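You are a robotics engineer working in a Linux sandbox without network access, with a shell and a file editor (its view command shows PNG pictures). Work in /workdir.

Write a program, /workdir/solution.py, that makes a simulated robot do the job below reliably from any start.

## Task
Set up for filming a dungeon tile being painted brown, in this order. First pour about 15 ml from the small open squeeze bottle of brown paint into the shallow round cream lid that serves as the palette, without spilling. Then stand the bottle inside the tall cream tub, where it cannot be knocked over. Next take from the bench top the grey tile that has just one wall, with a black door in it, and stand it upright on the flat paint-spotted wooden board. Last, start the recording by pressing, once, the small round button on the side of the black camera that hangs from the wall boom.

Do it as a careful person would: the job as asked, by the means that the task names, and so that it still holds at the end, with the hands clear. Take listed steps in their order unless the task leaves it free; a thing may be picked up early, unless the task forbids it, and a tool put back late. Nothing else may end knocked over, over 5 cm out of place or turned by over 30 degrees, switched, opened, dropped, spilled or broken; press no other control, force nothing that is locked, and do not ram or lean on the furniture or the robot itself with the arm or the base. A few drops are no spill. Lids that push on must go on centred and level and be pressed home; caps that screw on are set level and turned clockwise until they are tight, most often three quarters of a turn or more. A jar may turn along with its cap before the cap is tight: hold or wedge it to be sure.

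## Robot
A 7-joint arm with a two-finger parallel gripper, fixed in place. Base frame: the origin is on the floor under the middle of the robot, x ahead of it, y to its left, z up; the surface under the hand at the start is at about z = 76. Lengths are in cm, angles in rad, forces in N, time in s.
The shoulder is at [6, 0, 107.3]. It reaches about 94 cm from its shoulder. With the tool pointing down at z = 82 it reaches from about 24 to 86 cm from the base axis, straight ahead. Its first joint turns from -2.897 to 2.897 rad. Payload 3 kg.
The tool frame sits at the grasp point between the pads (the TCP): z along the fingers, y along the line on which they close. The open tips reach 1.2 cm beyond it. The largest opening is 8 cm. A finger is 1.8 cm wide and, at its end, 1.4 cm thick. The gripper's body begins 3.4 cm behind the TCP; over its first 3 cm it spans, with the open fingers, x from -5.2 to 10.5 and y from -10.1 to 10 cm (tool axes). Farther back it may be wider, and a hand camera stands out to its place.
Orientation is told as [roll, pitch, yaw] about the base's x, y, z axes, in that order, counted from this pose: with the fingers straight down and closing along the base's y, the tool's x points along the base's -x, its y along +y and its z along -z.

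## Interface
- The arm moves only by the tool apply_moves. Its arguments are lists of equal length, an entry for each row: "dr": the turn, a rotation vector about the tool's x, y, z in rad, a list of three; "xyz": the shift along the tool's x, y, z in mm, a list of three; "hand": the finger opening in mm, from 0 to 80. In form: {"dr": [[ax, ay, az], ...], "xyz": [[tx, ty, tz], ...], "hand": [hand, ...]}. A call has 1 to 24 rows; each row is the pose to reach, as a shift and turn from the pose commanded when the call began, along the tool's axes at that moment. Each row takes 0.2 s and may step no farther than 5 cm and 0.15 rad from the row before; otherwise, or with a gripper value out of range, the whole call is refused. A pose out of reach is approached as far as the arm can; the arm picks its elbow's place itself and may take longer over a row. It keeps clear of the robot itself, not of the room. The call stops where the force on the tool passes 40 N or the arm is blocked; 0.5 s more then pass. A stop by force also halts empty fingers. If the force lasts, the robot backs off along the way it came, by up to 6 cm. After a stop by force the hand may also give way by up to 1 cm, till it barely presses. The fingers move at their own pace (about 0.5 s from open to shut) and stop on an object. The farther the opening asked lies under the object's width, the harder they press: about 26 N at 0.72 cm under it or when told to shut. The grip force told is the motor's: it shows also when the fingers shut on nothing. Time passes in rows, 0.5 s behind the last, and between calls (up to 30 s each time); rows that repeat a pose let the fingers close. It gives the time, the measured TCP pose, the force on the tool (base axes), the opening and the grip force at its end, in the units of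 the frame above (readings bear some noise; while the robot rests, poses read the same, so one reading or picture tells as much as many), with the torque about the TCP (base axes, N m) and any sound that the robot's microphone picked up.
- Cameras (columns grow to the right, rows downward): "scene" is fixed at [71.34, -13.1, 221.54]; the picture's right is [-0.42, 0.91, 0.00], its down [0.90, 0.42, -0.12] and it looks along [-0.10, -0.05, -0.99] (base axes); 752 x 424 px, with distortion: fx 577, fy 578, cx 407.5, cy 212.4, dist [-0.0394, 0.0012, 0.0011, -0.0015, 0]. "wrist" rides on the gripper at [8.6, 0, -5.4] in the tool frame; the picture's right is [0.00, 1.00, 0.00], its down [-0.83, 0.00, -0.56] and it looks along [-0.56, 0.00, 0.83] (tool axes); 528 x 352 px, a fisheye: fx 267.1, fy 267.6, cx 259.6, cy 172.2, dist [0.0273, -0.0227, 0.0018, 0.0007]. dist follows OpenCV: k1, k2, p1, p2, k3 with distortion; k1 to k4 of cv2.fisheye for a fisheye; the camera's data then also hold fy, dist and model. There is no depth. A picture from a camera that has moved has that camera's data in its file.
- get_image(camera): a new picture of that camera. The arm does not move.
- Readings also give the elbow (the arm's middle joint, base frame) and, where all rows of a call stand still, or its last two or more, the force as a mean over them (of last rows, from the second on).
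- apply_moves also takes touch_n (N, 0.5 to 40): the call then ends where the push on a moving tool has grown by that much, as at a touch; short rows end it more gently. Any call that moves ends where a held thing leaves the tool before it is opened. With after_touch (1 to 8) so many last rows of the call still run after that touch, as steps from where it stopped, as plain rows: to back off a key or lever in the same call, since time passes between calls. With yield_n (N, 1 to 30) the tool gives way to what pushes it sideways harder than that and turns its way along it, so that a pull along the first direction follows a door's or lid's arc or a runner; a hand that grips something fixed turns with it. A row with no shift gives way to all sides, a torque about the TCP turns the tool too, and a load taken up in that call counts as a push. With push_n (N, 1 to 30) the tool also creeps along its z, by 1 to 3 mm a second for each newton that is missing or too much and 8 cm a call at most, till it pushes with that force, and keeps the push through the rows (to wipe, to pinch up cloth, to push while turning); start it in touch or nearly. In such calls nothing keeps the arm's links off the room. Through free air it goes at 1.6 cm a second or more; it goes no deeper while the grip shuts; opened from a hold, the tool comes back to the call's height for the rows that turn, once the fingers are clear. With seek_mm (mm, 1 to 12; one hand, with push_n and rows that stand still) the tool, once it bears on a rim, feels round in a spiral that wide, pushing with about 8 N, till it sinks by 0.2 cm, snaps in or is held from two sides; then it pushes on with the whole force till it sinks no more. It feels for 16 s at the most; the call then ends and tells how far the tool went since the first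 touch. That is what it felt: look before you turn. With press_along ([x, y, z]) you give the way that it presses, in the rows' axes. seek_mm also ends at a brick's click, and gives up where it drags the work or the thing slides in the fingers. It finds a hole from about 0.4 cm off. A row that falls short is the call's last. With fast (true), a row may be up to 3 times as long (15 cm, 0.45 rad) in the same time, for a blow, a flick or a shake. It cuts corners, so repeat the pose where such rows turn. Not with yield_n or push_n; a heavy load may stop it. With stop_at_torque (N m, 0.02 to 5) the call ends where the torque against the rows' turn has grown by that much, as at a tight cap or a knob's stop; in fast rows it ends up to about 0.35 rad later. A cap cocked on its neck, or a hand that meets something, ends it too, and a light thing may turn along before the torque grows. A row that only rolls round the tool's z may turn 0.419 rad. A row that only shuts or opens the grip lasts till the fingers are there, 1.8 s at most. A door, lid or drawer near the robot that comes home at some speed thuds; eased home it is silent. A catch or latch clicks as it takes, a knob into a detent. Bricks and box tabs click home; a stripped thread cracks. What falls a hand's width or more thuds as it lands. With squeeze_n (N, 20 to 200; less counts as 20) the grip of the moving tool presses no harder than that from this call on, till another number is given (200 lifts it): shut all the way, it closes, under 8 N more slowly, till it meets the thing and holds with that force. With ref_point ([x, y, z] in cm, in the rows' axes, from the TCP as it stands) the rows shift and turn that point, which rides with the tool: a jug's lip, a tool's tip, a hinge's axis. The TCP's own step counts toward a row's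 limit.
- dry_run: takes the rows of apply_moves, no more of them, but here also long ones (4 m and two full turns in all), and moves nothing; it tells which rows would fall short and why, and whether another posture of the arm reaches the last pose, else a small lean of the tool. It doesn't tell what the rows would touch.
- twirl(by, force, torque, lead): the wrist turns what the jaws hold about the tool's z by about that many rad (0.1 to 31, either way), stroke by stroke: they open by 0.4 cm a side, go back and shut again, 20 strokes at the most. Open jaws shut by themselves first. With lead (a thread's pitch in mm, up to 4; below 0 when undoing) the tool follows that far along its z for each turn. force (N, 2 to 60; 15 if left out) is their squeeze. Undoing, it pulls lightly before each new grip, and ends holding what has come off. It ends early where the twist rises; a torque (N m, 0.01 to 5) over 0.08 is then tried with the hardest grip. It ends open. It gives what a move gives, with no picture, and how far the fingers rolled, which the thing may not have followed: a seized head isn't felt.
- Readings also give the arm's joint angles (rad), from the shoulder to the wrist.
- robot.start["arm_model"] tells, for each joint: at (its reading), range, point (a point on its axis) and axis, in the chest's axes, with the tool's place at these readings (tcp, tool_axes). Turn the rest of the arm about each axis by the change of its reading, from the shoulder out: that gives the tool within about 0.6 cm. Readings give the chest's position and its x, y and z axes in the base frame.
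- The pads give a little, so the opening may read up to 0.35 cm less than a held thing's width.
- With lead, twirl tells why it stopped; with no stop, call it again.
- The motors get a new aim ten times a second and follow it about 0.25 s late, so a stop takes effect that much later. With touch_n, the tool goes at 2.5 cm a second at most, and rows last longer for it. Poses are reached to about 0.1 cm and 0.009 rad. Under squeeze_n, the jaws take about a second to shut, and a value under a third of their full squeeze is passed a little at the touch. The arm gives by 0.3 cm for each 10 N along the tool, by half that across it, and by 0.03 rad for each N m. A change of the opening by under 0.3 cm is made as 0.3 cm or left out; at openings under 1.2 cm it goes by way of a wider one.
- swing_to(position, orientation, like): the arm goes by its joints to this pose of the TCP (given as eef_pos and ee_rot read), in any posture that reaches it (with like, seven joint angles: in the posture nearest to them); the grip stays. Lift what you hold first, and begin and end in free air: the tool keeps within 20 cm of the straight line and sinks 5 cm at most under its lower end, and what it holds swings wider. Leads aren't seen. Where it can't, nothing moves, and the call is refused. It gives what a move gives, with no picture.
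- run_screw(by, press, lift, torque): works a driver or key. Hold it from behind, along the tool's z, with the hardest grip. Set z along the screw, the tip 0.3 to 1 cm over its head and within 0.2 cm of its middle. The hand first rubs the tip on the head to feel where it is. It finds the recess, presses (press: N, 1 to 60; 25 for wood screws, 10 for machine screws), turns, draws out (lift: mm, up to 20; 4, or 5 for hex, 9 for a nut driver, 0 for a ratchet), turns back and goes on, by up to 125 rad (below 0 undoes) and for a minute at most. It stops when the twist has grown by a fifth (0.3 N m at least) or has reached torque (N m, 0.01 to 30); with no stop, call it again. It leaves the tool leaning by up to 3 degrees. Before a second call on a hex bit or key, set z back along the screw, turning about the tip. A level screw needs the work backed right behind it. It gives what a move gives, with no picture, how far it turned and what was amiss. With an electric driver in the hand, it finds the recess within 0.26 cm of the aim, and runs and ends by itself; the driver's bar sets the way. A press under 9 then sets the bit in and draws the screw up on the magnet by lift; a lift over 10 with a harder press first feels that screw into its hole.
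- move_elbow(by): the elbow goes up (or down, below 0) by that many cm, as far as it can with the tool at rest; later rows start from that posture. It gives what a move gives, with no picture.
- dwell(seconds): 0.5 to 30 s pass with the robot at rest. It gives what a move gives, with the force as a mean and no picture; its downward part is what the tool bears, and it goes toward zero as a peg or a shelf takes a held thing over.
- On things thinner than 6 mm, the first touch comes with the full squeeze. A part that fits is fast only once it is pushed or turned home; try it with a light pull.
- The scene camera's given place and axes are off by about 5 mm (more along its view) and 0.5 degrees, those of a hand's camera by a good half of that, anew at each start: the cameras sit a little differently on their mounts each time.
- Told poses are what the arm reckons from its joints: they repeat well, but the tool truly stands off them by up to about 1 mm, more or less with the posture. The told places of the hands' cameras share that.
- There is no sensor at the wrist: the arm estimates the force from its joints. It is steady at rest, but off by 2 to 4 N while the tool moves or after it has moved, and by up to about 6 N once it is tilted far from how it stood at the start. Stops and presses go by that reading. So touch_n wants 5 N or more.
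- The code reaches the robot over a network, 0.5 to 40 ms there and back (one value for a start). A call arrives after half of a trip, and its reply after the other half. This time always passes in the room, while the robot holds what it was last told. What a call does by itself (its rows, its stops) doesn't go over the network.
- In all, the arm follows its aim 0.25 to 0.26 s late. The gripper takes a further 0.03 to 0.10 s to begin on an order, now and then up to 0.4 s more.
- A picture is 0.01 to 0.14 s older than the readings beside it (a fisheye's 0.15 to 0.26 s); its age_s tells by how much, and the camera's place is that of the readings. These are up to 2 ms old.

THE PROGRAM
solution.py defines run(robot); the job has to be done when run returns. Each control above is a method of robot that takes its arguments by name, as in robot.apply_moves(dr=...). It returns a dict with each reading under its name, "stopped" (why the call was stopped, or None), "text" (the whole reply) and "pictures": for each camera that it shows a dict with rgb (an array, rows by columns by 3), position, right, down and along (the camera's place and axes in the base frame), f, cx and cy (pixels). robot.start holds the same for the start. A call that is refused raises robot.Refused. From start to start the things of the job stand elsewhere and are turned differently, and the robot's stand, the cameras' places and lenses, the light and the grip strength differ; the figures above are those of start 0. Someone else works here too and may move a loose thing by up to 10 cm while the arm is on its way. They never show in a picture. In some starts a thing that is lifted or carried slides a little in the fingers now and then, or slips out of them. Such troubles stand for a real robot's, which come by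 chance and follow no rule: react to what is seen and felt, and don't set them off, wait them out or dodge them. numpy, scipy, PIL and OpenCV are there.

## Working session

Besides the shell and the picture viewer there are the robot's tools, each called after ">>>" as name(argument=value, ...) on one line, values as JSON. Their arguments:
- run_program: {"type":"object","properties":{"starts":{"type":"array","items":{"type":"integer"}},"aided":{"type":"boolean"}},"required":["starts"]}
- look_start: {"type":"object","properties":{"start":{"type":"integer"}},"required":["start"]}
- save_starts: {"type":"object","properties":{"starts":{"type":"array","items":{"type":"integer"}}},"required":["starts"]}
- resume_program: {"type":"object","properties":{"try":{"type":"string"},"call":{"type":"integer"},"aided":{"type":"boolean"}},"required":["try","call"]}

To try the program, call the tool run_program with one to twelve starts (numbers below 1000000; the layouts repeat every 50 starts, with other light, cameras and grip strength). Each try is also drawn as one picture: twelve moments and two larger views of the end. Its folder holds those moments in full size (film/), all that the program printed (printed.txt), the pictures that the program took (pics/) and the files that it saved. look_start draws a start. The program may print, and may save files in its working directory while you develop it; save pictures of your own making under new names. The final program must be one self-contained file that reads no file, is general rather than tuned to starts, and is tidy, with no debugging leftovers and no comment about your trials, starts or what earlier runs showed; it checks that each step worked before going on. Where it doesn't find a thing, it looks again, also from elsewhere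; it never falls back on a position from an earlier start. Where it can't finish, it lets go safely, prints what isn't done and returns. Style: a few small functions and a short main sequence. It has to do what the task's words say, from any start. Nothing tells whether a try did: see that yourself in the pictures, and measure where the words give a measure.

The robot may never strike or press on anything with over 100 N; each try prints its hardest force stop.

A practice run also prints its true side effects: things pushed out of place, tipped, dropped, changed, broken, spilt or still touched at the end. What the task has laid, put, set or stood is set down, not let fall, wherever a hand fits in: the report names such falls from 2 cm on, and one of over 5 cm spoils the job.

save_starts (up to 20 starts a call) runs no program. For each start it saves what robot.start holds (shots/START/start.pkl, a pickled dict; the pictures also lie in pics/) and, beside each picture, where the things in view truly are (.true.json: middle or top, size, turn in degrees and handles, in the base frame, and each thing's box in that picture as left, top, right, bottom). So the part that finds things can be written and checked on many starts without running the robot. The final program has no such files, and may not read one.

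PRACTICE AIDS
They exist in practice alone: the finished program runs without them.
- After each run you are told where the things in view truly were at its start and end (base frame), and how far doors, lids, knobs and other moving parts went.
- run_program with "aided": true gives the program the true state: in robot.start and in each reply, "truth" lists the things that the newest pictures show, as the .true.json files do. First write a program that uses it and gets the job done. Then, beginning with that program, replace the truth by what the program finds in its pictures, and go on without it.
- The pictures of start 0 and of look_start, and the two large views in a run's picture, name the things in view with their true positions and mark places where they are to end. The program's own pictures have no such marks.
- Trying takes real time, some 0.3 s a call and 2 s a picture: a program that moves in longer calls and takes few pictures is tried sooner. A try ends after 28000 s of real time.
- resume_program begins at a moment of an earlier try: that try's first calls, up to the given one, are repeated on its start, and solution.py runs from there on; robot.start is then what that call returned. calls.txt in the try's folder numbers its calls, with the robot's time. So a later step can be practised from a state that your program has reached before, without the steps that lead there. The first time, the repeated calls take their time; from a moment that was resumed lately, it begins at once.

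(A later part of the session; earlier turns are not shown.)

```bash
cd /workdir && cat src/d_scene.py
```

```text
# ---------------------------------------------------------------- the bench

def solid(parts, per_cm=2):
    """Points that fill these convex parts."""
    share = np.linspace(0, 1, 13)[:, None, None, None]
    points = np.concatenate([(p[:, None] * share + p * (1 - share)).reshape(-1, 3) for p in parts])
    return np.unique((points * per_cm).round(), axis=0) / per_cm


THINGS = {"board": 7.5, "bottle": 1.6, "lid": 2.9, "tub": 3.7, "tile": 3.2}  # with their radii
SOLIDS = {name: solid([points for _, points in SHAPES[name]]) for name in THINGS}
SOLIDS["camera"] = solid([(CAMERA_BODY[:, None] + ball(0, 0.7)[::4]).reshape(-1, 3), ball(KNOB + (1, 0, 0), 1.7),
                          ball((0.2, -0.2, 24.2), 1.8), *rod((-0.5, 2, 31), BOOM[1], 2.5, 3), *rod(*BOOM[1:], 3, 2)])
CLEAR_CUP = solid([rings((2.8, 0), (4, 10))])  # only the dark water in it shows


class Scene:
    """Where the things of the job stand, and how high all else on the bench reaches."""

    def __init__(self, arm):
        self.arm, self.places, self.rests, self.cups = arm, {}, {}, []
        self.cells = grid((0, 0), 115, 1.0)
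        self.levels = np.arange(0, 42, 1.5)
        self.heights = np.where(np.linalg.norm(self.cells[..., :2], axis=2) > 33, 42.0, 0.0)
        self.drift = np.zeros(3)
        above = arm.robot.start["pictures"]["scene"]
        self.middle = above["position"] + np.multiply(
            above["along"], (BENCH - above["position"][2]) / above["along"][2])

    def pose(self, name):
        return standing(self.places[name]) @ self.rests[name]

    def carve(self, view):
        """Wherever the view goes through to the mat or the floor, nothing stands that high."""
        free = (view.fitness("mat") + view.fitness("floor")) * view.open > 0.06 + view.fitness("black")
        disc = cv2.getStructuringElement(cv2.MORPH_ELLIPSE, (5, 5))
        free = np.pad(cv2.erode(cv2.medianBlur(np.uint8(free), 7), disc), 1)
        for level in self.levels:
            rows, columns = np.nonzero(self.heights > level)
            pixels = view.project(self.cells[rows, columns] + (0, 0, level)) + 1.5
            u, v = np.clip(pixels, 0, np.array(free.shape[::-1]) - 1).astype(int).T
            self.heights[rows[free[v, u] > 0], columns[free[v, u] > 0]] = level

    def unblock(self, view):
        """Leaves out of a view what the boom and the thing in the hand hide."""
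        arm = self.arm
        poses = {"camera": self.pose("camera")}
        if arm.held:
            poses[arm.held] = arm.pose @ np.linalg.inv(arm.grip)
        view.hide([apply(pose, (points[:, None] + ball(0, 0.3)[::7]).reshape(-1, 3))
                   for name, pose in poses.items() for _, points in SHAPES[name]])
        return view

    def look(self, camera="wrist"):
        view = self.arm.look(camera)
        if camera == "scene":
            view.eye = view.eye + self.drift
        self.carve(view)
        return view

    def avoid(self, but=None):
        """Tells the arm what to keep clear of."""
        full = self.levels + 0.1 < self.heights[..., None]
        full[..., 0] = False
        rows, columns, levels = np.nonzero(full & ~binary_erosion(full, border_value=1))
        points = [self.cells[rows, columns] + self.levels[levels, None] * (0, 0, 1)]
        points += [apply(standing(place), CLEAR_CUP) for place in self.cups]
        points += [apply(self.pose(name), SOLIDS[name]) for name in self.places if name not in (but, self.arm.held)]
        self.arm.obstacles = cKDTree(np.concatenate(points))

    def go(self, ways, costs=0.0, but=None, need=0.5, tries=4):
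        """Takes the arm to the first pose of the best of these ways and gives its number.

        The ways themselves may come close to the thing named in but."""
        for count, less in enumerate((-self.arm.wariness, 0, 0.5, 1)):
            if count == 1 and but:
                self.look_round(but)
            self.avoid(but)
            ranked = self.arm.plan(ways, costs, need - less, tries * (3 if count else 1))
            self.avoid()
            for number, joints in ranked[:8]:
                if self.arm.travel(joints):
                    return number
            brief("tight")
        raise Trouble("no clear way for the arm")

    def look_round(self, name):
        """Looks at a thing from two sides, as what stands round it seems higher from afar than it is."""
        heading = None
        for _ in range(2):
            heading = self.gaze(name, (21, 26, 32), heading)
            self.look()

    def spot(self, name, views, middle, reach, lead=1.0, **options):
        """Notes the thing's place if the views show it near middle, that much clearer than anywhere else."""
        found = find(name, views, middle, reach, **options)
        others = [quality for quality, place, _ in found if np.linalg.norm((place - found[0][1])[:2]) > 5]
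        good = bool(found) and found[0][0] > lead * max(others + [0.3 if name == "camera" else 0.23])
        if good:
            _, self.places[name], self.rests[name] = found[0]
        return good

    def survey(self):
        """Looks over the bench from the folded arm, from more sides until all is found."""
        arm, hand, above = self.arm, [], []
        ahead = np.arctan2(self.middle[1], self.middle[0] - 6)
        here = np.clip(arm.joints[0] - ahead, -0.4, 0.4)
        for sides, lead in (([here, np.copysign(0.75, here), -np.copysign(0.75, here)], 1.25),
                            ([-0.3, 0.3], 1.1), ([1.1, -1.1], 1.0)):
            for side in sides:
                arm.travel(FOLDED + [np.clip(ahead + side, -2.4, 1.65), 0, 0, 0, 0, 0, 0.65 * side])
                hand.append(arm.look())
                above.append(arm.look("scene"))
                if len(hand) == 1 and self.spot("camera", hand + above, self.middle, 70):
                    arm.obstacles = cKDTree(apply(self.pose("camera"), SOLIDS["camera"]))
            missing = self.take_stock(hand, above[-2:], lead)
            if not missing:
                return
            brief(f"survey missed {missing}")
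        raise Trouble(f"the {missing} isn't to be found")

    def take_stock(self, hand, above, lead):
        """Finds all things and obstacles in these views; gives the name of a thing that is missing."""
        views = hand + above
        if not self.spot("camera", views, self.middle, 70, lead):
            return "camera"
        if not self.spot("board", [self.unblock(view) for view in views], self.middle, 70, lead):
            return "board"
        by_hand, from_above = (fit("board", some, self.places["board"], any_yaw=False)[0] for some in (hand, above))
        drift = np.clip(by_hand - from_above, -2.5, 2.5) * (1, 1, 0)
        self.drift += drift
        for view in above:
            view.eye = view.eye + drift
        for name in THINGS:
            if not self.spot(name, views, self.middle, 70, lead):
                return name
        self.cups = [place for quality, place, _ in find("cup", views, self.middle, 70, count=8) if quality > 0.2]
        for view in views:
            self.carve(view)
        for name, radius in THINGS.items():
            self.heights[np.linalg.norm(self.cells[..., :2] - self.places[name][:2], axis=2) < radius + 2] = 0
        return None

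    def vacant(self, points):
        """Which of these points lie where nothing else has stood."""
        rows, columns = np.moveaxis(np.clip(points[..., :2].round() + 115, 0, 230).astype(int), -1, 0)
        return self.heights[rows, columns] == 0

    def over_board(self, name, margin):
        """Whether the thing's middle lies that far inside the board's edges."""
        middle = apply(np.linalg.inv(self.pose("board")), [*self.places[name][:2], BENCH])
        return (abs(middle[:2]) < BOARD_SIZE / 2 - margin).all()

    def gaze(self, name, distances, last=None):
        """Aims the hand camera at a thing, if it can a third of a turn on from the last heading; gives the new one."""
        target = (*self.places[name][:2], BENCH + 2)
        options = list(product(HEADINGS, (40 * DEG, 50 * DEG, 62 * DEG), distances,
                               (-0.45, 0.45) if self.arm.held else (0,)))
        costs = [abs(dip - 0.87) * 4 + distance / 3 + (0 if last is None else -4 * np.cos(heading - last - 120 * DEG))
                 for heading, dip, distance, _ in options]
        ways = [[self.arm.gaze(target, *option)] for option in options]
        return options[self.go(ways, costs, need=1.5, tries=2)][0]

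    def inspect(self, name):
        """Measures a thing in a near look, if need be from a new place, and gives that view."""
        for _ in range(4):
            view = self.look()
            if self.confirm(name, view):
                return view
            self.gaze(name, (17, 21, 26))
        raise Trouble(f"the {name} doesn't stay in its place")

    def search(self, name):
        """Looks for a thing that isn't where it was, from one side after another."""
        views, heading, middle = [], None, self.places[name]
        rests, sides = (TILE_RESTS, 3) if name == "tile" else ([UPRIGHT], 2)
        for count, reach in enumerate((14, 16, 18, 25, 25, 45), 1):
            heading = self.gaze(name, (20 + reach / 2, 30 + reach / 2), heading)
            views += [self.unblock(self.look(camera)) for camera in ("wrist", "scene")]
            vacant = None if count == 5 else self.vacant
            if self.spot(name, views, middle, reach, 1.1, rests=rests, vacant=vacant) and count >= sides:
                if name != "board" and self.over_board(name, -1):
                    self.rests[name] = shift(z=BOARD_HEIGHT) @ self.rests[name]
                brief(f"found {name} {self.pose(name)[:3, 3].round(1)} up {self.pose(name)[2, :3].round(1)}")
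                return
        raise Trouble(f"the {name} isn't to be found")

    def measure(self, name, view):
        """Notes a thing's place anew if a near view shows it close to the old one; tells whether it does."""
        old = self.places[name]
        place, sharpness = refine(name, self.unblock(view).lenient(), old, self.rests[name])
        note("confirm", name, (place - old).round(2), round(sharpness, 2))
        there = sharpness > 0.35 and np.linalg.norm((place - old) * (1, 1, 4)) < 1.8
        if there:
            self.places[name] = place
        if not there or sharpness < 0.42: brief(f"{'dim' if there else 'lost'} {name} {(place - old).round(2)} {sharpness:.2f}")
        return there

    def confirm(self, name, view=None):
        """Measures a thing from where the hand is, or searches; tells whether it has stayed put."""
        there = self.measure(name, view or self.look())
        if not there:
            self.search(name)
        return there

    def watch(self, name):
        """Makes sure of a thing's place at the last moment, when the hand can't go searching."""
        if not self.measure(name, self.look()):
            raise Trouble(f"the {name} has left its place")

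    def passable(self, poses, but):
        """Whether the arm, as it stands and holds its load, still has room to go through these poses."""
        self.avoid(but)
        room, _ = self.arm.rate(np.array([poses]), self.arm.joints[None], limit=0.055)
        self.avoid()
        if room[0] <= -0.7: brief(f"impassable {but} {room[0]:.1f}")
        return room[0] > -0.7

    def reach(self, name, way, options, costs=0.0, **limits):
        """Goes to the head of the best way(*option) to a thing that is still there; gives that option."""
        for _ in range(5):
            option = options[self.go([way(*option) for option in options], costs, but=name, **limits)]
            if self.confirm(name) and self.passable(way(*option), name):
                return option
        raise Trouble(f"the {name} doesn't stay in its place")
```

```bash
cd /workdir && cat src/e_job.py
```

```text
# ---------------------------------------------------------------- taking and setting down

def take(scene, name, grips, costs, width):
    """Picks a thing up with the best of these grips (tool poses in the thing's frame)."""
    arm = scene.arm

    def way(grip):
        tool = scene.pose(name) @ grip
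        return [tool @ shift(z=-back) for back in (11, 8, 5, 2.5, 0)] + [shift(z=up) @ tool for up in (3, 6)]

    opening = min(8.0, 2.5 * width + 1)
    for _ in range(4):
        arm.open(opening)
        grip, = scene.reach(name, way, list(product(grips)), costs)
        arm.move(way(grip)[2])
        if not scene.confirm(name):
            continue
        poses = way(grip)
        if not arm.move(poses[4], touch_n=10):
            arm.open(0)
            if abs(arm.now["finger_gap"] - width) < 0.45:
                arm.width, arm.grip = arm.now["finger_gap"], grip
                if name == "bottle":
                    arm.first_grip = arm.grip = turn("z", -np.arctan2(grip[1, 2], grip[0, 2])) @ grip
                    arm.first_grip = arm.grip = arm.seen_grip(
                        arm.look(), np.arange(-1.2, 1.3, 0.2), (-0.15, 0.15), np.arange(-0.3, 0.4, 0.1), [0])
                arm.held = name
                arm.move(poses[-1], step=1.5)
                return
            arm.open(opening)
        brief(f"missed {name} {arm.now['finger_gap']}")
        arm.move(poses[0])
        scene.search(name)
    raise Trouble(f"the {name} can't be gripped")


def set_down(scene, goal):
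    """Lowers the held thing till it stands at the pose goal, lets go and draws the hand up."""
    arm, name = scene.arm, scene.arm.held
    above, tool = arm.pose, goal @ arm.grip
    if arm.move(shift(z=2.5) @ tool, touch_n=6):
        arm.move(above)
        raise Trouble(f"the {name} met something on its way down")
    arm.move(shift(z=-0.3) @ tool, step=0.25, touch_n=5)
    note("down", arm.now["stopped"], (arm.pose - tool)[:3, 3].round(2), arm.now["force"])
    for wider in (0.6, 2.8):  # the thing settles between the fingers first
        arm.open(min(8.0, arm.width + wider))
    scene.places[name] = np.array([goal[0, 3], goal[1, 3], np.arctan2(goal[1, 0], goal[0, 0])])
    scene.rests[name] = shift(z=goal[2, 3] - BENCH)
    arm.move(shift(z=4) @ tool, step=1)
    arm.move(shift(z=4) @ tool @ shift(z=-7))


def lowering(goal, grip):
    """The tool's way down to where the held thing has the pose goal, and its way out."""
    tool = goal @ grip
    return [shift(z=z) @ tool for z in (6, 3, 0)] + [shift(z=4) @ tool @ shift(z=-back) for back in (0, 3.5, 7)]


def free_hand(scene):
    """Looks for what has slipped out of the hand, or stands what it holds where it came from."""
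    arm, name = scene.arm, scene.arm.held
    if arm.lost():
        scene.places[name][:2] = arm.pose[:2, 3]
        arm.open(8)
        scene.search(name)
    elif name:
        goals = [standing([*scene.places[name][:2], heading]) for heading in HEADINGS]
        set_down(scene, goals[scene.go([lowering(goal, arm.grip) for goal in goals])])


def attempt(step, scene, *arguments, tries=4):
    """Does a step; after a trouble it begins again with the hand free."""
    for count in range(tries):
        try:
            if count:
                free_hand(scene)
            return step(scene, *arguments)
        except (Trouble, scene.arm.robot.Refused) as trouble:
            if count == tries - 1:
                raise
            print(f"Trying again, as {trouble}.")


# ---------------------------------------------------------------- the bottle

ML_PER_CM, PUDDLE_HEIGHT, FLOOR_ML = 20.0, 0.6, 7.5  # FLOOR_ML just covers the lid's floor
ENOUGH = 12.0  # the thick paint heaps up in the middle: its edge reads this once about 14 ml are in
FIRST_TILT, LEAST_STEP, ML_PER_DEGREE = 86.8, 1.2, 2.3


def hold_bottle(scene):
    """Takes the bottle by its shoulder, anew if it has slid far in the fingers."""
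    arm = scene.arm
    if arm.held and (np.array(apart(arm.grip, arm.first_grip)) > (0.6, 20 * DEG)).any():
        brief("regrip")
        free_hand(scene)
    if not arm.held:
        grips = [shift(z=8.0) @ leaning(heading, lean * DEG) for lean in (46, 35) for heading in HEADINGS]
        take(scene, "bottle", grips, np.repeat([0, 2.5], len(HEADINGS)), 2 * BOTTLE_RADIUS)


def pouring(lid, heading, height, tilt):
    """The pose of the bottle that has its lip over the lid's middle at this tilt."""
    height = max(height, BOTTLE_HEIGHT * np.cos(tilt) + 1.05 * np.sin(tilt) + 2.5)
    return (shift(*lid[:3, 3]) @ turn("z", heading) @ shift(0.9, 0, height) @ turn("y", tilt)
            @ shift(-MOUTH_RADIUS, 0, -BOTTLE_HEIGHT))


def steepest_fall(view, image, lid, radii, heights):
    """The (radius, height) on this line at which the image falls most on the lid's far side, and by how much."""
    line = np.transpose(np.broadcast_arrays(radii, heights))
    values = view.sample(image, apply(lid, [rings(circle, count=150)[np.r_[-20:21]] for circle in line])).mean(1)
    fall = -np.gradient(gaussian_filter1d(values, 2))
    steps = np.arange(len(line)) - fall.argmax()
    weights = np.maximum(fall - 0.6 * fall.max(), 1e-9) * (abs(steps) < 12)
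    return *(weights @ line / weights.sum()), np.ptp(np.interp((-15, 12), steps, values))


def gauge(view, place):
    """How clear the paint's edge is on the lid's far wall, the ml by its height, and the floor's wet share."""
    lid = standing([*place[:2], view.bearing(place)])
    warmth = view.tint[..., 1].copy()
    wet = np.float32((warmth > 0.7) | (view.rgb.min(2) > 200))
    floor = rings((0.5, PUDDLE_HEIGHT), (1.3, PUDDLE_HEIGHT), (1.7, PUDDLE_HEIGHT)) + (0.6, 0, 0)
    rim = steepest_fall(view, view.rgb[..., 0].copy(), lid, LID_RIM + np.linspace(-0.4, 0.4, 33), LID_HEIGHT)[0]
    _, level, clear = steepest_fall(view, warmth, lid @ shift(rim - LID_RIM), LID_BORE, np.linspace(-0.3, 1.6, 96))
    return clear, ML_PER_CM * (level - LID_FLOOR), view.sample(wet, apply(lid, floor)[None]).mean()


def lid_content(scene, expected):
    """The ml in the lid. The paint's edge is clear only on a lit wall; on a shaded one it reads low."""
    readings = []
    for count in range(3):
        view = scene.inspect("lid")
        clear, amount, wet = gauge(view, scene.places["lid"])
        brief(f"ml {amount:.1f}/{clear * 100:.0f}" + (f"/{wet:.1f}" if wet < 0.9 else ""))
        if clear > 0.57:
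            return amount
        readings.append((wet, amount if clear > 0.33 else 0))
        if count < 2:
            scene.gaze("lid", (17, 21, 26), view.bearing(scene.places["lid"]))
    wet, amount = np.max(readings, 0)
    return max(amount, expected, FLOOR_ML) if wet > 0.75 else FLOOR_ML * wet


def pour_portion(scene, tilt):
    """Holds the bottle at a tilt over the lid till it stops running; ends with the lid in view beside it."""
    arm = scene.arm

    def way(heading, roll, height, away):
        lid, angles = scene.pose("lid"), (42, 52, 62, 72, 80, tilt)
        poses = [pouring(lid, heading, height, angle * DEG) @ turn("z", roll) @ arm.grip for angle in angles]
        back = np.r_[-poses[-1][:2, 2] / np.linalg.norm(poses[-1][:2, 2]), 0.4] * away  # out from under the camera
        poses[:3] = [shift(*back * share) @ pose for share, pose in zip((1, 1, 0.5), poses)]
        aside = (np.linalg.inv(poses[0]) @ lid)[1, 3]
        return [poses[0] @ shift(y=aside - np.copysign(7, aside))] + poses[1:]

    hold_bottle(scene)
    options = list(product(HEADINGS, (-0.3, 0.3, -0.6, 0.6, -0.9, 0.9), (4.4, 6.5, 8.5), (0, 10)))
    moves = [apart(arm.pose, way(*option)[0])[1] > 0.1 for option in options]  # the same way pours alike
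    option = scene.reach("lid", way, options, np.abs(options) @ (0, 1, 1, 0.3) + 3 * np.array(moves), tries=2)
    note("pour option", np.round(option, 2))
    poses = way(*option)
    try:
        arm.move(*poses[1:-1], swivel=0.08)
        for _ in range(3):
            scene.watch("lid")
            if not scene.passable(way(*option)[-1:], "lid"):
                raise Trouble("the bottle has slid too far in the fingers")
            if apart(arm.pose, way(*option)[-1])[1] > 0.5 * DEG:
                arm.move(way(*option)[-1], swivel=0.05)
            arm.wait(4)
        brief(f"({arm.lean(arm.joints)[0] / DEG:.1f})")
    finally:
        arm.move(poses[4], poses[3], swivel=0.08, rest=5)
        arm.move(poses[2], poses[1], swivel=0.08, rest=5)
    arm.move(poses[0], step=1.5)


def pour(scene):
    """Tilts the bottle a little farther each time, till the lid holds about 15 ml."""
    tilt, amount = FIRST_TILT, 0.0
    while tilt < 115:
        attempt(pour_portion, scene, tilt)
        amount = attempt(lid_content, scene, amount)
        if amount > ENOUGH:
            return
        step = LEAST_STEP + max(0, FLOOR_ML - 1 - amount) / ML_PER_DEGREE
        tilt, amount = tilt + step, amount + step * ML_PER_DEGREE
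    raise Trouble("the lid doesn't fill")


def stow_bottle(scene):
    """Lowers the bottle into the tub as deep as the fingers, which don't fit in, allow."""
    arm = scene.arm

    def goal(heading, short):
        tips = apply(arm.grip, box((-0.9, 0.9), [0], [1.1]))[:, 2].min()
        return standing([*scene.places["tub"][:2], heading]) @ shift(-short, 0, max(TUB_FLOOR, TUB_HEIGHT + 0.5 - tips))

    def way(*option):
        return [goal(*option) @ shift(x, 0, 8.3) @ arm.grip for x in (-6, 0)] + lowering(goal(*option), arm.grip)

    hold_bottle(scene)
    options = list(product(HEADINGS, (0, 0.8)))
    option = scene.reach("tub", way, options, [3 * short for _, short in options])
    arm.move(way(*option)[1])
    scene.watch("tub")
    arm.move(way(*option)[1])
    set_down(scene, goal(*option))


def stow(scene):
    """Stands the bottle in the tub and makes sure that the tub still stands round it."""
    attempt(stow_bottle, scene)
    scene.inspect("tub")
    if np.linalg.norm((scene.places["tub"] - scene.places["bottle"])[:2]) > 3:
        raise Trouble("the bottle isn't in the tub")


# ---------------------------------------------------------------- the tile

def tile_grips(rest):
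    """Grips on the top of the wall or, where that lies on the bench, across the tile; and their width."""
    leans = [0] + [side * lean * DEG for lean in (15, 30, 38, 45, 60, 68, 76) for side in (-1, 1)]
    if abs(rest[2, 0]) < 0.5:
        grips, width = [shift(WALL_MIDDLE, 0, 4.8) @ leaning(side * np.pi / 2, lean)
                        for lean in leans for side in (-1, 1)], WALL_THICKNESS
    else:
        grips, width = [shift(0.7, 0, 4.7) @ leaning(heading, lean)
                        for lean in leans for heading in (0, np.pi)], TILE_WIDTH
    return np.array([grip for grip in grips if (rest @ grip)[2, 2] < -0.45]), width


def move_tile(scene):
    arm = scene.arm

    def goal(heading):
        return scene.pose("board") @ turn("z", heading) @ shift(z=BOARD_HEIGHT)

    def way(heading, grip):
        return [shift(z=9) @ goal(heading) @ grip] + lowering(goal(heading), grip)

    grips, width = tile_grips(scene.rests["tile"])
    scene.avoid("board")
    choices = np.array([len(arm.plan([way(heading, grip) for heading in HEADINGS], need=0)) for grip in grips])
    costs, useful = 1.5 * np.arccos(-grips[:, 2, 2]) + 3 * (choices < 6), choices >= min(1, choices.max())
    take(scene, "tile", grips[useful], costs[useful], width)
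    heading, grip = scene.reach("board", way, list(product(HEADINGS, [arm.grip])))
    arm.move(way(heading, grip)[1])
    scene.watch("board")
    set_down(scene, goal(heading))
    scene.inspect("tile")
    scene.inspect("board")
    if scene.rests["tile"][2, 2] < 0.9 or not scene.over_board("tile", 3):
        raise Trouble("the tile doesn't stand on the board")


# ---------------------------------------------------------------- the button

def brightest(views, poses, middle, bright, dark, costs=0.0):
    """The one of these poses of the camera at which a circle about middle is brighter than others."""
    total = 0
    for view in views:
        light = [view.sample(view.light, (apply(turn("y", np.pi / 2), rings((radius, 0), count=20)) + middle)
                             @ poses[:, :3, :3].swapaxes(1, 2) + poses[:, None, :3, 3])
                 for radius in (bright, *dark)]
        total += np.tanh(3 * (light[0] - np.max(light[1:], 0))).mean(1) / len(views)
    return poses[np.argmax(total - costs)], total[np.argmax(total - costs)]


def find_button(views, camera):
    """The camera's pose near this one by the button's bright ring and the knob's cap, and how clear the ring is."""
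    for reach, count, pull in ((2.5, 41, 0.03), (0.15, 7, 0)):
        line = np.linspace(-reach, reach, count)
        steps = box(line, line, line[abs(line) < 0.3])
        camera, ring = brightest(views, np.array([camera @ shift(*step) for step in steps]), BUTTON,
                                 0.47, (0.2, 0.8), pull * (steps ** 2).sum(1))
    angles = np.arange(-15, 16) * DEG
    poses = np.array([camera @ shift(*BUTTON) @ turn("z", angle) @ shift(*-BUTTON) for angle in angles])
    return brightest(views, poses, KNOB, 0.15, (0.5,), 3 * angles ** 2)[0], ring


def presses(eye):
    """Tool poses in the camera's frame that put a corner of the shut fingers on the button, and their costs."""
    fingers = solid([box((-0.9, 0.9), (-1.42, 1.42), (-0.5, 1.15)),
                     np.r_[box((-0.9, 0.9), (-1.5, 1.5), [-0.5]), box((-0.9, 0.9), (-2.7, 2.7), [-2.1])]], 8)
    tools, costs = [], []
    for heading, dip, spin in product((-16, -8, 0, 15, 30), (-30, -15, 0, 15, 30, 45), range(0, 360, 15)):
        tool = leaning(heading * DEG, (90 - dip) * DEG) @ turn("z", spin * DEG)
        corners = apply(tool, box((-0.8, 0.8), (-1.3, 1.3), [1.15]))
        second, lead = corners[np.argsort(corners[:, 0])[-2:]]
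        tool = shift(*(BUTTON - lead)) @ tool
        beside = apply(tool, fingers) - KNOB
        room = np.linalg.norm(beside[beside[:, 0] > -0.4, 1:], axis=1).min() - KNOB_RADIUS
        sight = BUTTON - apply(tool @ shift(z=-6), eye)
        square, past_knob, _ = sight / np.linalg.norm(sight)
        if room > 0.3 and lead[0] - second[0] > 0.15 and square > 0.6 and past_knob > 0:
            tools.append(tool)
            costs.append(-6 * room - 6 * square)
    return tools, np.array(costs)


def press_button(scene):
    """Finds the button in two looks and presses it in one stroke."""
    arm = scene.arm
    arm.open(0)
    tools, costs = presses(arm.eye)

    def way(camera, tool):
        return [camera @ tool @ shift(0, -3, -8), camera @ tool @ shift(0, 2, -5), camera @ shift(-3) @ tool]

    camera = scene.pose("camera")
    tool = tools[scene.go([way(camera, tool) for tool in tools], costs + RANDOM.random(len(costs)), need=0.3)]
    views = [scene.look()]
    arm.move(way(find_button(views, camera)[0], tool)[1], touch_n=12)
    views.append(scene.look())
    camera, clear = find_button(views, camera)
    brief(f"button {apply(camera, BUTTON).round(2)} yaw {np.arctan2(camera[1, 0], camera[0, 0]) / DEG:.0f} q {clear:.2f}")
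    back = [arm.pose, way(camera, tool)[0]]
    if clear < 0.72:
        scene.places["camera"] = fit("camera", views + [scene.look("scene")], scene.places["camera"], any_yaw=False)[0]
    elif not arm.move(way(camera, tool)[2], touch_n=12):
        scene.places["camera"] = np.array([*camera[:2, 3], np.arctan2(camera[1, 0], camera[0, 0])])
        arm.move(camera @ shift(1.0) @ tool, step=0.2, touch_n=10)
        brief(f"depth {(np.linalg.inv(camera) @ arm.pose - tool)[:3, 3].round(2)} {arm.now.get('heard')}")
        arm.move(way(camera, tool)[2])
    arm.move(*back)


def start_recording(scene):
    """Presses the button; tries again only if it hasn't clicked."""
    before = scene.arm.clicks
    for _ in range(4):
        try:
            press_button(scene)
        except Trouble as trouble:
            print("At the button:", trouble)
        if scene.arm.clicks > before:
            return
    raise Trouble("the button doesn't click")


# ---------------------------------------------------------------- the job

STEPS = [("find the things", Scene.survey),
         ("pour the paint", pour),
         ("stand the bottle in the tub", stow),
         ("stand the tile on the board", lambda scene: attempt(move_tile, scene)),
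         ("start the recording", start_recording)]


def let_go(arm):
    """Rights the held thing where it is, lowers it till it touches and opens the hand."""
    thing = arm.pose @ np.linalg.inv(arm.grip)
    tool = standing([*thing[:2, 3], np.arctan2(-thing[0, 1], thing[1, 1])]) @ arm.grip
    if not arm.move(shift(z=arm.pose[2, 3] - tool[2, 3]) @ tool, touch_n=6):
        arm.move(tool, step=1, touch_n=6)
    arm.open(8)
    arm.move(arm.pose @ shift(z=-7), touch_n=10)


def withdraw(scene):
    """Stands what is still held back on the bench and folds the arm."""
    arm = scene.arm
    try:
        free_hand(scene)
    except Trouble:
        if arm.held and not arm.lost():
            let_go(arm)
    arm.travel(FOLDED + [np.clip(arm.joints[0], -1.5, 1.5), 0, 0, 0, 0, 0, 0])


def run(robot):
    scene = Scene(Arm(robot))
    for number, (_, step) in enumerate(STEPS):
        try:
            step(scene)
        except (Trouble, robot.Refused) as trouble:
            print(f"Stopped, as {trouble}. Not done:", "; ".join(task for task, _ in STEPS[number:]))
            break
    try:
        withdraw(scene)
    except (Trouble, robot.Refused) as trouble:
        print("The arm stays where it is, as", trouble)
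```

```bash
cd /workdir && cat src/a_geom.py src/a_note.py src/b_sight.py
```

```text
"""Pour paint into the palette lid, stand the bottle in the tub, put the doorway
tile on the board and press the record button of the hanging camera.

Lengths are in cm, angles in rad; poses are 4 x 4 matrices in the base frame."""
from itertools import product

import cv2
import numpy as np
from scipy.ndimage import binary_erosion, gaussian_filter1d
from scipy.optimize import minimize
from scipy.spatial import cKDTree
from scipy.spatial.transform import Rotation

BENCH = 76.0
DEG = np.pi / 180
DOWN = np.diag([-1.0, 1.0, -1.0, 1.0])
UPRIGHT = np.eye(4)
HEADINGS = np.arange(0, 360, 15) * DEG
RANDOM = np.random.default_rng(0)


class Trouble(Exception):
    """A step can't be done."""


# ---------------------------------------------------------------- geometry

def shift(x=0.0, y=0.0, z=0.0):
    pose = np.eye(4)
    pose[:3, 3] = x, y, z
    return pose


def turn(axis, angle):
    pose = np.eye(4)
    i, j = {"x": (1, 2), "y": (2, 0), "z": (0, 1)}[axis]
    pose[i, i] = pose[j, j] = np.cos(angle)
    pose[j, i], pose[i, j] = np.sin(angle), -np.sin(angle)
    return pose


def standing(place):
    """The pose of a thing that stands on the bench at place = (x, y, yaw)."""
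    return shift(place[0], place[1], BENCH) @ turn("z", place[2])


def leaning(heading, lean):
    """The tool, turned from straight down until its fingers lean toward heading."""
    return turn("z", heading) @ turn("y", -lean) @ DOWN


def apply(pose, points):
    return np.asarray(points, float) @ pose[:3, :3].T + pose[:3, 3]


def between(a, b, count):
    """Poses on the straight way from a (left out) to b."""
    part = np.linspace(0, 1, count + 1)[1:, None]
    spin = Rotation.from_matrix(a[:3, :3].T @ b[:3, :3]).as_rotvec()
    poses = np.tile(np.eye(4), (count, 1, 1))
    poses[:, :3, :3] = a[:3, :3] @ Rotation.from_rotvec(part * spin).as_matrix()
    poses[:, :3, 3] = a[:3, 3] + part * (b[:3, 3] - a[:3, 3])
    return poses


def apart(a, b):
    """Distance and angle between two poses."""
    cos = (np.trace(a[:3, :3].T @ b[:3, :3]) - 1) / 2
    return np.linalg.norm(a[:3, 3] - b[:3, 3]), np.arccos(np.clip(cos, -1, 1))


def rings(*profile, count=24):
    """Points on circles about the z axis, one circle for each (radius, height)."""
    a = np.linspace(0, 2 * np.pi, count, endpoint=False)
    return np.concatenate([np.c_[r * np.cos(a), r * np.sin(a), 0 * a + z] for r, z in profile])


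def box(xs, ys, zs):
    return np.array(list(product(xs, ys, zs)), float)



NOTES, BRIEF = [], []


def note(*words):
    NOTES.append(" ".join(map(str, words)))


def brief(text):
    note(text)
    BRIEF.append(text)

# ---------------------------------------------------------------- the things

def ball(centre, radius):
    return rings(*[(radius * np.sin(a), radius * np.cos(a)) for a in (0.4, 1, 1.57, 2.14, 2.74)],
                 count=10) + centre


def rod(a, b, radius, pieces):
    ends = np.linspace(a, b, pieces + 1)
    return [np.r_[ball(p, radius), ball(q, radius)] for p, q in zip(ends, ends[1:])]


# Lightness, warmth and greenness against the cutting mat (log units): middle and spread.
COLOURS = {
    "mat": ((0.05, 0, 0), (0.35, 0.04, 0.04)),
    "floor": ((0.1, 0.37, 0.18), (0.3, 0.04, 0.035)),
    "black": ((-0.85, 0.13, 0), (0.3, 0.08, 0.07)),
    "grey": ((0.45, 0.13, 0), (0.3, 0.035, 0.035)),
    "stone": ((0.25, 0.14, 0), (0.4, 0.04, 0.035)),
    "ivory": ((0.5, 0.27, 0.09), (0.4, 0.05, 0.04)),
    "cream": ((0.4, 0.39, 0.18), (0.45, 0.06, 0.045)),
    "tan": ((0.7, 0.46, 0.05), (0.25, 0.09, 0.04)),
    "brown": ((0.1, 0.5, 0.12), (0.3, 0.11, 0.05)),
    "paint": ((0, 0.62, 0.16), (0.2, 0.1, 0.05)),
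    "cork": ((-0.1, 0.77, 0.12), (0.35, 0.1, 0.045)),
    "wet": ((0.45, 1.15, 0.3), (0.3, 0.22, 0.12)),
    "green": ((0, 0.15, 0.5), (0.35, 0.25, 0.17)),
}
BOTTLE_HEIGHT, BOTTLE_RADIUS, MOUTH_RADIUS = 10.1, 1.6, 0.55
LID_HEIGHT, LID_RIM, LID_BORE, LID_FLOOR = 1.8, 2.8, 2.55, 0.28
TUB_HEIGHT, TUB_FLOOR = 8.0, 0.4
BOARD_SIZE, BOARD_HEIGHT = np.array([14, 11]), 0.6
WALL_MIDDLE, WALL_THICKNESS, TILE_WIDTH = 1.85, 1.4, 5.1
BUTTON = np.array([-2.9, 2.3, 27.5])  # on the camera's side; it is pressed along the camera's x
KNOB, KNOB_RADIUS = np.array([-4.8, 4.36, 27.8]), 1.35  # the top of the clamp knob beside it

# Each thing is a list of convex parts (colours, points); later parts hide earlier ones.
FLOOR_PARTS = [("grey black", box((-2.55, 2.55), (-2.55, 2.55), (0.4, 0.85))),
               ("grey", box((-2.3, 2.3), (-2.3, 2.3), [0.85]))]
WALL_PARTS = [("grey black", box((1.15, 2.55), (-2.55, 2.55), (0.8, 5.8))),
              ("grey", box((1.3, 2.4), (-2.4, 2.4), [5.8]))]
CAMERA_BODY = apply(shift(z=26.5) @ turn("x", 15 * DEG), box((-2.4, 1.8), (-3.9, 4.6), (-1.5, 1.5)))
BOOM = [(-0.6, 2.8, 30), (3.6, 5.3, 69), (13.3, 33, 74.5)]
SHAPES = {
    "bottle": [("brown green ivory", rings((1.6, 0.1), (1.6, 4.7))),
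               ("paint", rings((1.6, 4.8), (1.6, 7))),
               ("brown", rings((1.6, 7), (1.6, 8), (0.65, 9))),
               ("brown ivory", rings((0.62, 9), (0.62, 10.1)))],
    "lid": [("ivory", rings((2.92, 0), (2.92, 1.8))), ("ivory brown wet", rings((2.5, 1.8)))],
    "tub": [("cream", rings((3.1, 0), (3.65, 8)))],
    "cup": [("black", rings((2.6, 0), (3.1, 5)))],
    "board": [("tan", box(np.linspace(-7, 7, 5), np.linspace(-5.5, 5.5, 5), (0, 0.6)))],
    "tile": FLOOR_PARTS + WALL_PARTS + [("cork", box((-2.55, 2.55), (-2.55, 2.55), (0, 0.3)))],
    "floor tile": FLOOR_PARTS,
    "corner tile": FLOOR_PARTS + [(c, apply(turn("z", a), p)) for c, p in WALL_PARTS for a in (0, np.pi / 2)],
    "camera": [("black grey", CAMERA_BODY)] + [("black", part) for part in
               [ball(KNOB + (1, 0, 0), KNOB_RADIUS), ball((0.2, -0.2, 24.2), 1.2)]
               + rod(*BOOM[:2], 0.9, 3) + rod(*BOOM[1:], 0.9, 2)],
}
# For a first search: the colour, (radius, height) of rings inside the thing and of a ring beside it.
PROBES = {
    "bottle": ("brown", [(0.5, 5), (0.5, 6.5), (0.5, 8)], (3.5, 6.5)),
    "lid": ("ivory", [(2.5, 1.8), (1.8, 1)], (4.3, 1)),
    "tub": ("cream", [(3.2, 8), (2.5, 4), (2.5, 1)], (6, 4)),
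    "cup": ("black", [(0.5, 3), (2, 3)], (5.5, 3)),
    "board": ("tan", [(2.5, 0.6), (4.8, 0.6)], (10, 0.6)),
    "tile": ("grey", [(0.8, 0.9), (2, 0.9), (1.8, 3)], (5, 0.9)),
    "camera": ("black", [(1, 27), (2, 27)], (7.5, 27)),
}
OUTLINES = {"bottle": "brown green ivory paint", "lid": "brown ivory wet", "tub": "cream", "board": "tan",
            "tile": "stone"}  # the colours that end at a thing's outline
ROUND = ("bottle", "lid", "tub", "cup")
# How the tile comes to rest: upright, on its back or on either side.
TILE_RESTS = [UPRIGHT, shift(-2.9, 0, 2.55) @ turn("y", 90 * DEG),
              shift(0, 2.9, 2.55) @ turn("x", 90 * DEG), shift(0, -2.9, 2.55) @ turn("x", -90 * DEG)]
# Arcs above and below the edges of the bottle's label and of its foot, on the hand camera's side.
LABEL = np.array([rings((radius, z + side * step), count=120)[40:81]
                  for radius, z in ((BOTTLE_RADIUS, 4.75), (BOTTLE_RADIUS, 0.75), (1.55, 0.05))
                  for side in (1, -1) for step in (0.04, 0.1, 0.2, 0.35)])


# ---------------------------------------------------------------- seeing

class View:
    """A picture, its colours measured against the mat, and the pixels that the robot hides.

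    The mat is the coolest colour in most pictures of a camera; the list coolest gathers these."""

    def __init__(self, picture, coolest, robot_parts=(), misplaced=0.0):
        self.camera, self.eye = picture, np.array(picture["position"]) + misplaced
        self.axes = np.array([picture["right"], picture["down"], picture["along"]])
        self.rgb = picture["rgb"].astype(np.float32)
        red, green, blue = cv2.split(np.log(cv2.GaussianBlur(self.rgb, (0, 0), 0.8) + 8))
        self.tint = np.dstack([(red + green + blue) / 3, red - blue, 2 * green - red - blue])
        self.open, self.slack = np.ones(red.shape, np.float32), 1.0
        self.hide(robot_parts)
        self.open[cv2.dilate(self.rgb.max(2), np.ones((9, 9))) < 8] = 0
        tints = cv2.blur(self.tint, (5, 5))[self.open > 0][::7]
        coolest.append(np.median(tints[tints[:, 1] <= np.percentile(tints[:, 1], 15)], 0))
        mat = np.median(coolest, 0)
        for _ in range(3):
            mat = np.median(np.r_[[mat], tints[(abs(tints - mat) < (0.5, 0.1, 0.1)).all(1)]], 0)
        self.light = self.tint[..., 0].copy()
        self.tint -= mat
        self.tint[..., 0] = np.maximum(self.tint[..., 0], -1)

    def hide(self, parts):
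        self.maps = {}
        for part in parts:
            if ((part - self.eye) @ self.axes[2]).min() > 0:
                cv2.fillConvexPoly(self.open, self.outline(part), 0, shift=4)

    def project(self, points):
        x, y, z = np.moveaxis((np.asarray(points) - self.eye) @ self.axes.T, -1, 0)
        k = self.camera["dist"]
        if self.camera["model"] == "fisheye":
            side = np.hypot(x, y) + 1e-9
            angle = np.minimum(np.arctan2(side, z), 1.5)
            scale = angle * np.polyval([*k[::-1], 1], angle ** 2) / side
            u, v = x * scale, y * scale
        else:
            x, y = np.clip([x, y] / np.maximum(z, 1), -2, 2)
            rr = x * x + y * y
            scale = np.polyval([k[4], k[1], k[0], 1], rr)
            u = x * scale + 2 * k[2] * x * y + k[3] * (rr + 2 * x * x)
            v = y * scale + 2 * k[3] * x * y + k[2] * (rr + 2 * y * y)
        return np.stack([self.camera["f"] * u + self.camera["cx"],
                         self.camera["fy"] * v + self.camera["cy"]], -1).astype(np.float32)

    def bearing(self, place):
        """The heading from the camera to a place."""
        return np.arctan2(place[1] - self.eye[1], place[0] - self.eye[0])

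    def outline(self, points):
        """The convex outline of points, in sixteenths of a pixel."""
        return (cv2.convexHull(self.project(points))[:, 0] * 16).round().astype(np.int32)

    def sample(self, image, points):
        """What an image of this view holds at a two-dimensional array of points (0 outside)."""
        return cv2.remap(image, self.project(points), None, cv2.INTER_LINEAR)

    def fitness(self, colour, slack=1.0):
        middle, spread = np.float32(COLOURS[colour])
        return np.exp(-0.5 * (((self.tint - middle) / spread) ** 2).sum(2) / slack ** 2)

    def lenient(self):
        """Widens the colours, for a near look that shows gloss and shade."""
        self.maps, self.slack = {}, 1.5
        return self

    def shows(self, colours):
        """For each pixel +1 where it has one of these colours, -1 where not, 0 where hidden."""
        if colours not in self.maps:
            own = sum(self.fitness(colour, self.slack) for colour in colours.split()) / self.slack ** 3
            other = 0.02 / self.slack ** 3 + (0 if colours == "mat" else self.fitness("mat"))
            self.maps[colours] = (own - other) / (own + other) * self.open
        return self.maps[colours]

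    def facing(self, shape, pose):
        """A shape's parts at a pose, without the cork underside unless that faces the camera."""
        below = (self.eye - pose[:3, 3]) @ pose[:3, 2] < 0
        return [(colours, apply(pose, points)) for colours, points in shape if below or colours != "cork"]

    def match(self, shape, pose, rim=0):
        """How well a shape at a pose explains the picture: (evidence, area) in square cm.

        With rim, a band that wide round the shape must not have its colour."""
        shape = self.facing(shape, pose)
        outlines = [self.outline(points) for _, points in shape]
        pixels = [np.linalg.norm(points.mean(0) - self.eye) / self.camera["f"] for _, points in shape]
        band, corners = int(rim / pixels[0] + 2) if rim else 0, np.concatenate(outlines) // 16
        low = np.maximum(corners.min(0) - band - 2, 0)
        high = np.minimum(corners.max(0) + band + 3, self.open.shape[::-1])
        if (high <= low).any():
            return np.zeros(2)
        window = np.s_[low[1]:high[1], low[0]:high[0]]
        votes, cover = np.zeros((2, *self.open[window].shape), np.float32)
        for (colours, _), outline, pixel in zip(shape, outlines, pixels):
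            part = cv2.fillConvexPoly(np.zeros(votes.shape, np.uint8), outline - 16 * low, 255,
                                      cv2.LINE_AA, 4) * np.float32(1 / 255)
            votes += part * (self.shows(colours)[window] * np.float32(pixel ** 2) - votes)
            cover += part * (np.float32(pixel ** 2) - cover)
        if band:
            beside = cv2.dilate(cover, np.ones((2 * band + 1,) * 2)) * (cv2.dilate(cover, np.ones((3, 3))) == 0)
            votes -= beside * np.maximum(self.shows(shape[0][0].split()[0])[window], 0)
        return np.array([votes.sum(), (cover * self.open[window]).sum()])

    def contour(self, shape, pose, colours):
        """The contrast in these colours across a shape's outline, and the most that it could be."""
        outlines = [self.outline(points) for _, points in self.facing(shape, pose)]
        corners = np.concatenate(outlines) // 16
        low, high = np.maximum(corners.min(0) - 12, 0), np.minimum(corners.max(0) + 13, self.open.shape[::-1])
        if (high <= low).any():
            return np.zeros(2)
        window = np.s_[low[1]:high[1], low[0]:high[0]]
        cover, seen = np.zeros(4 * (high - low)[::-1], np.uint8), self.open[window]
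        for outline in outlines:
            cv2.fillConvexPoly(cover, 4 * (outline - 16 * low) + 24, 255, shift=4)
        cover = cv2.resize(cover, seen.shape[::-1], interpolation=cv2.INTER_AREA) * seen / 255
        edge = cover * cv2.GaussianBlur(seen, (0, 0), 4) - seen * cv2.GaussianBlur(cover, (0, 0), 4)
        return np.array([(edge * self.shows(colours)[window]).sum(), abs(edge).sum()])

    def label(self, bottle):
        """How sharp (up to 1) the label's edges are on a bottle at this pose, and its foot if that stands."""
        colours = np.log(self.sample(self.rgb, apply(bottle, LABEL)) + 8).reshape(3, 2, -1, 3)
        upper, lower, foot = colours[:, 0] - colours[:, 1]
        edges = np.tanh(2.5 * np.array([upper @ (1, -1, -0.3), lower @ (-0.5, 0, 1), foot[:, 0]]))
        return edges[:3 if bottle[2, 3] < BENCH + 0.8 and bottle[2, 2] > 0.995 else 2].mean()


def climb(score, start, steps, halvings):
    """Pattern search for the highest score near start."""
    best, top, steps = np.array(start, float), score(start), np.array(steps, float)
    for _ in range(halvings):
        for _ in range(12):
            before = top
            for step in np.diag(steps)[steps > 0]:
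                for trial in (best + step, best - step):
                    value = score(trial)
                    if value > top:
                        best, top = trial, value
                        break
            if top == before:
                break
        steps /= 2
    return best, top


def fit(name, views, place, rest=UPRIGHT, any_yaw=True):
    """The place near this one where the thing fits best, and the evidence for it."""
    def score(trial):
        return sum(view.match(SHAPES[name], standing(trial) @ rest)[0] for view in views)

    steps = np.array([0.8, 0.8, 0 if name in ROUND else 0.2])
    starts = [place]
    if any_yaw and name not in ROUND:
        starts = sorted(([*place[:2], yaw] for yaw in np.arange(0, 360, 15) * DEG), key=score)[-4:]
    place = max((climb(score, start, steps, 1) for start in starts), key=lambda found: found[1])[0]
    return climb(score, place, steps / 2, 3)


def refine(name, view, place, rest=UPRIGHT):
    """The place close to this one where the thing's edges are sharpest, and how sharp (up to 1)."""
    def score(step):
        trial = place + sight @ step
        contrast, length = view.contour(SHAPES[name], standing(trial) @ rest, OUTLINES[name])
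        if name == "bottle":
            return 0.6 * contrast / (length + 20) + 0.4 * view.label(standing([*trial[:2], view.bearing(place)]))
        return contrast / (length + 20)

    sight = turn("z", view.bearing(place))[:3, :3]
    start = max(box((-1, -0.5, 0, 0.5, 1), (-0.8, -0.4, 0, 0.4, 0.8), [0]), key=score)
    step, sharpness = climb(score, start, [0.3, 0.2, 0 if name in ROUND else 0.08], 4)
    return place + sight @ step, sharpness


def grid(middle, reach, cell):
    line = np.arange(-reach, reach + cell / 2, cell)
    return np.stack(np.meshgrid(middle[0] + line, middle[1] + line, [BENCH], indexing="ij"), -1)[:, :, 0]


def candidates(name, views, middle, reach, count, footing, radius):
    """The places round middle that look most like the thing by colour and size, and have footing round them."""
    def around(layer, radius):
        size = int(round(radius / 0.5))
        ring = cv2.circle(np.zeros((2 * size + 1,) * 2, np.float32), (size, size), size, 1)
        return cv2.filter2D(np.float32(layer), -1, ring / ring.sum())

    colour, inside, beside = PROBES[name]
    cells = grid(middle, reach + 12, 0.5)
    score = 0
    for (ring, height), weight in [(probe, 1 / len(inside)) for probe in inside] + [(beside, -1)]:
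        layer = sum(view.sample(view.shows(colour), cells + (0, 0, height)) for view in views)
        seen = sum(view.sample(view.open, cells + (0, 0, height)) for view in views)
        score += weight * around(layer / (seen + 0.3), ring)
    score[around(footing(cells), radius) < 0.4] = -9
    score[np.linalg.norm(cells[..., :2] - middle[:2], axis=2) > reach] = -9
    score[abs(np.linalg.norm(cells[..., :2], axis=2) - 67) > 37] = -9
    peaks = (score == cv2.dilate(score, np.ones((11, 11)))) & (score > 0.25)
    return cells[peaks][np.argsort(-score[peaks])[:count]] * (1, 1, 0)


def find(name, views, middle, reach, rests=(UPRIGHT,), count=5, vacant=None):
    """Fits the thing at its likeliest places; gives (quality up to 1, place, rest)s, the best first.

    The places have mat round them or, with vacant, lie where this function allows."""
    def on_mat(points):
        return np.max([view.sample(view.shows("mat"), points) for view in views], 0) > 0

    found, (footing, radius) = [], (vacant, 1.5) if vacant else (on_mat, PROBES[name][2][0])
    for spot in candidates(name, views, middle, reach, count, footing, radius):
        place, evidence, rest = max([(*fit(name, views, spot, rest), rest) for rest in rests], key=lambda f: f[1])
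        votes, area = sum(view.match(SHAPES[name], standing(place) @ rest, 0.8) for view in views)
        if name == "tile":
            rival = max(fit(other, views, spot)[1] for other in ("floor tile", "corner tile"))
            votes = min(votes, 4 * (evidence - rival) + 0.3 * area)
        if name == "camera" and np.hypot(*apply(standing(place), BOOM[-1])[:2]) < np.hypot(*place[:2]) + 15:
            continue  # the boom comes from the wall across the bench
        share = footing(apply(standing(place), rings((radius, 0)))[None]).mean()
        if share > 0.3 and np.linalg.norm((place - spot)[:2]) < 6:
            found.append((votes * min(1, share / 0.7), area, place, rest))
    most = max([entry[1] for entry in found], default=0)
    return sorted([(votes / (0.7 * area + 0.3 * most + 3), place, rest) for votes, area, place, rest in found],
                  key=lambda entry: -entry[0])
```

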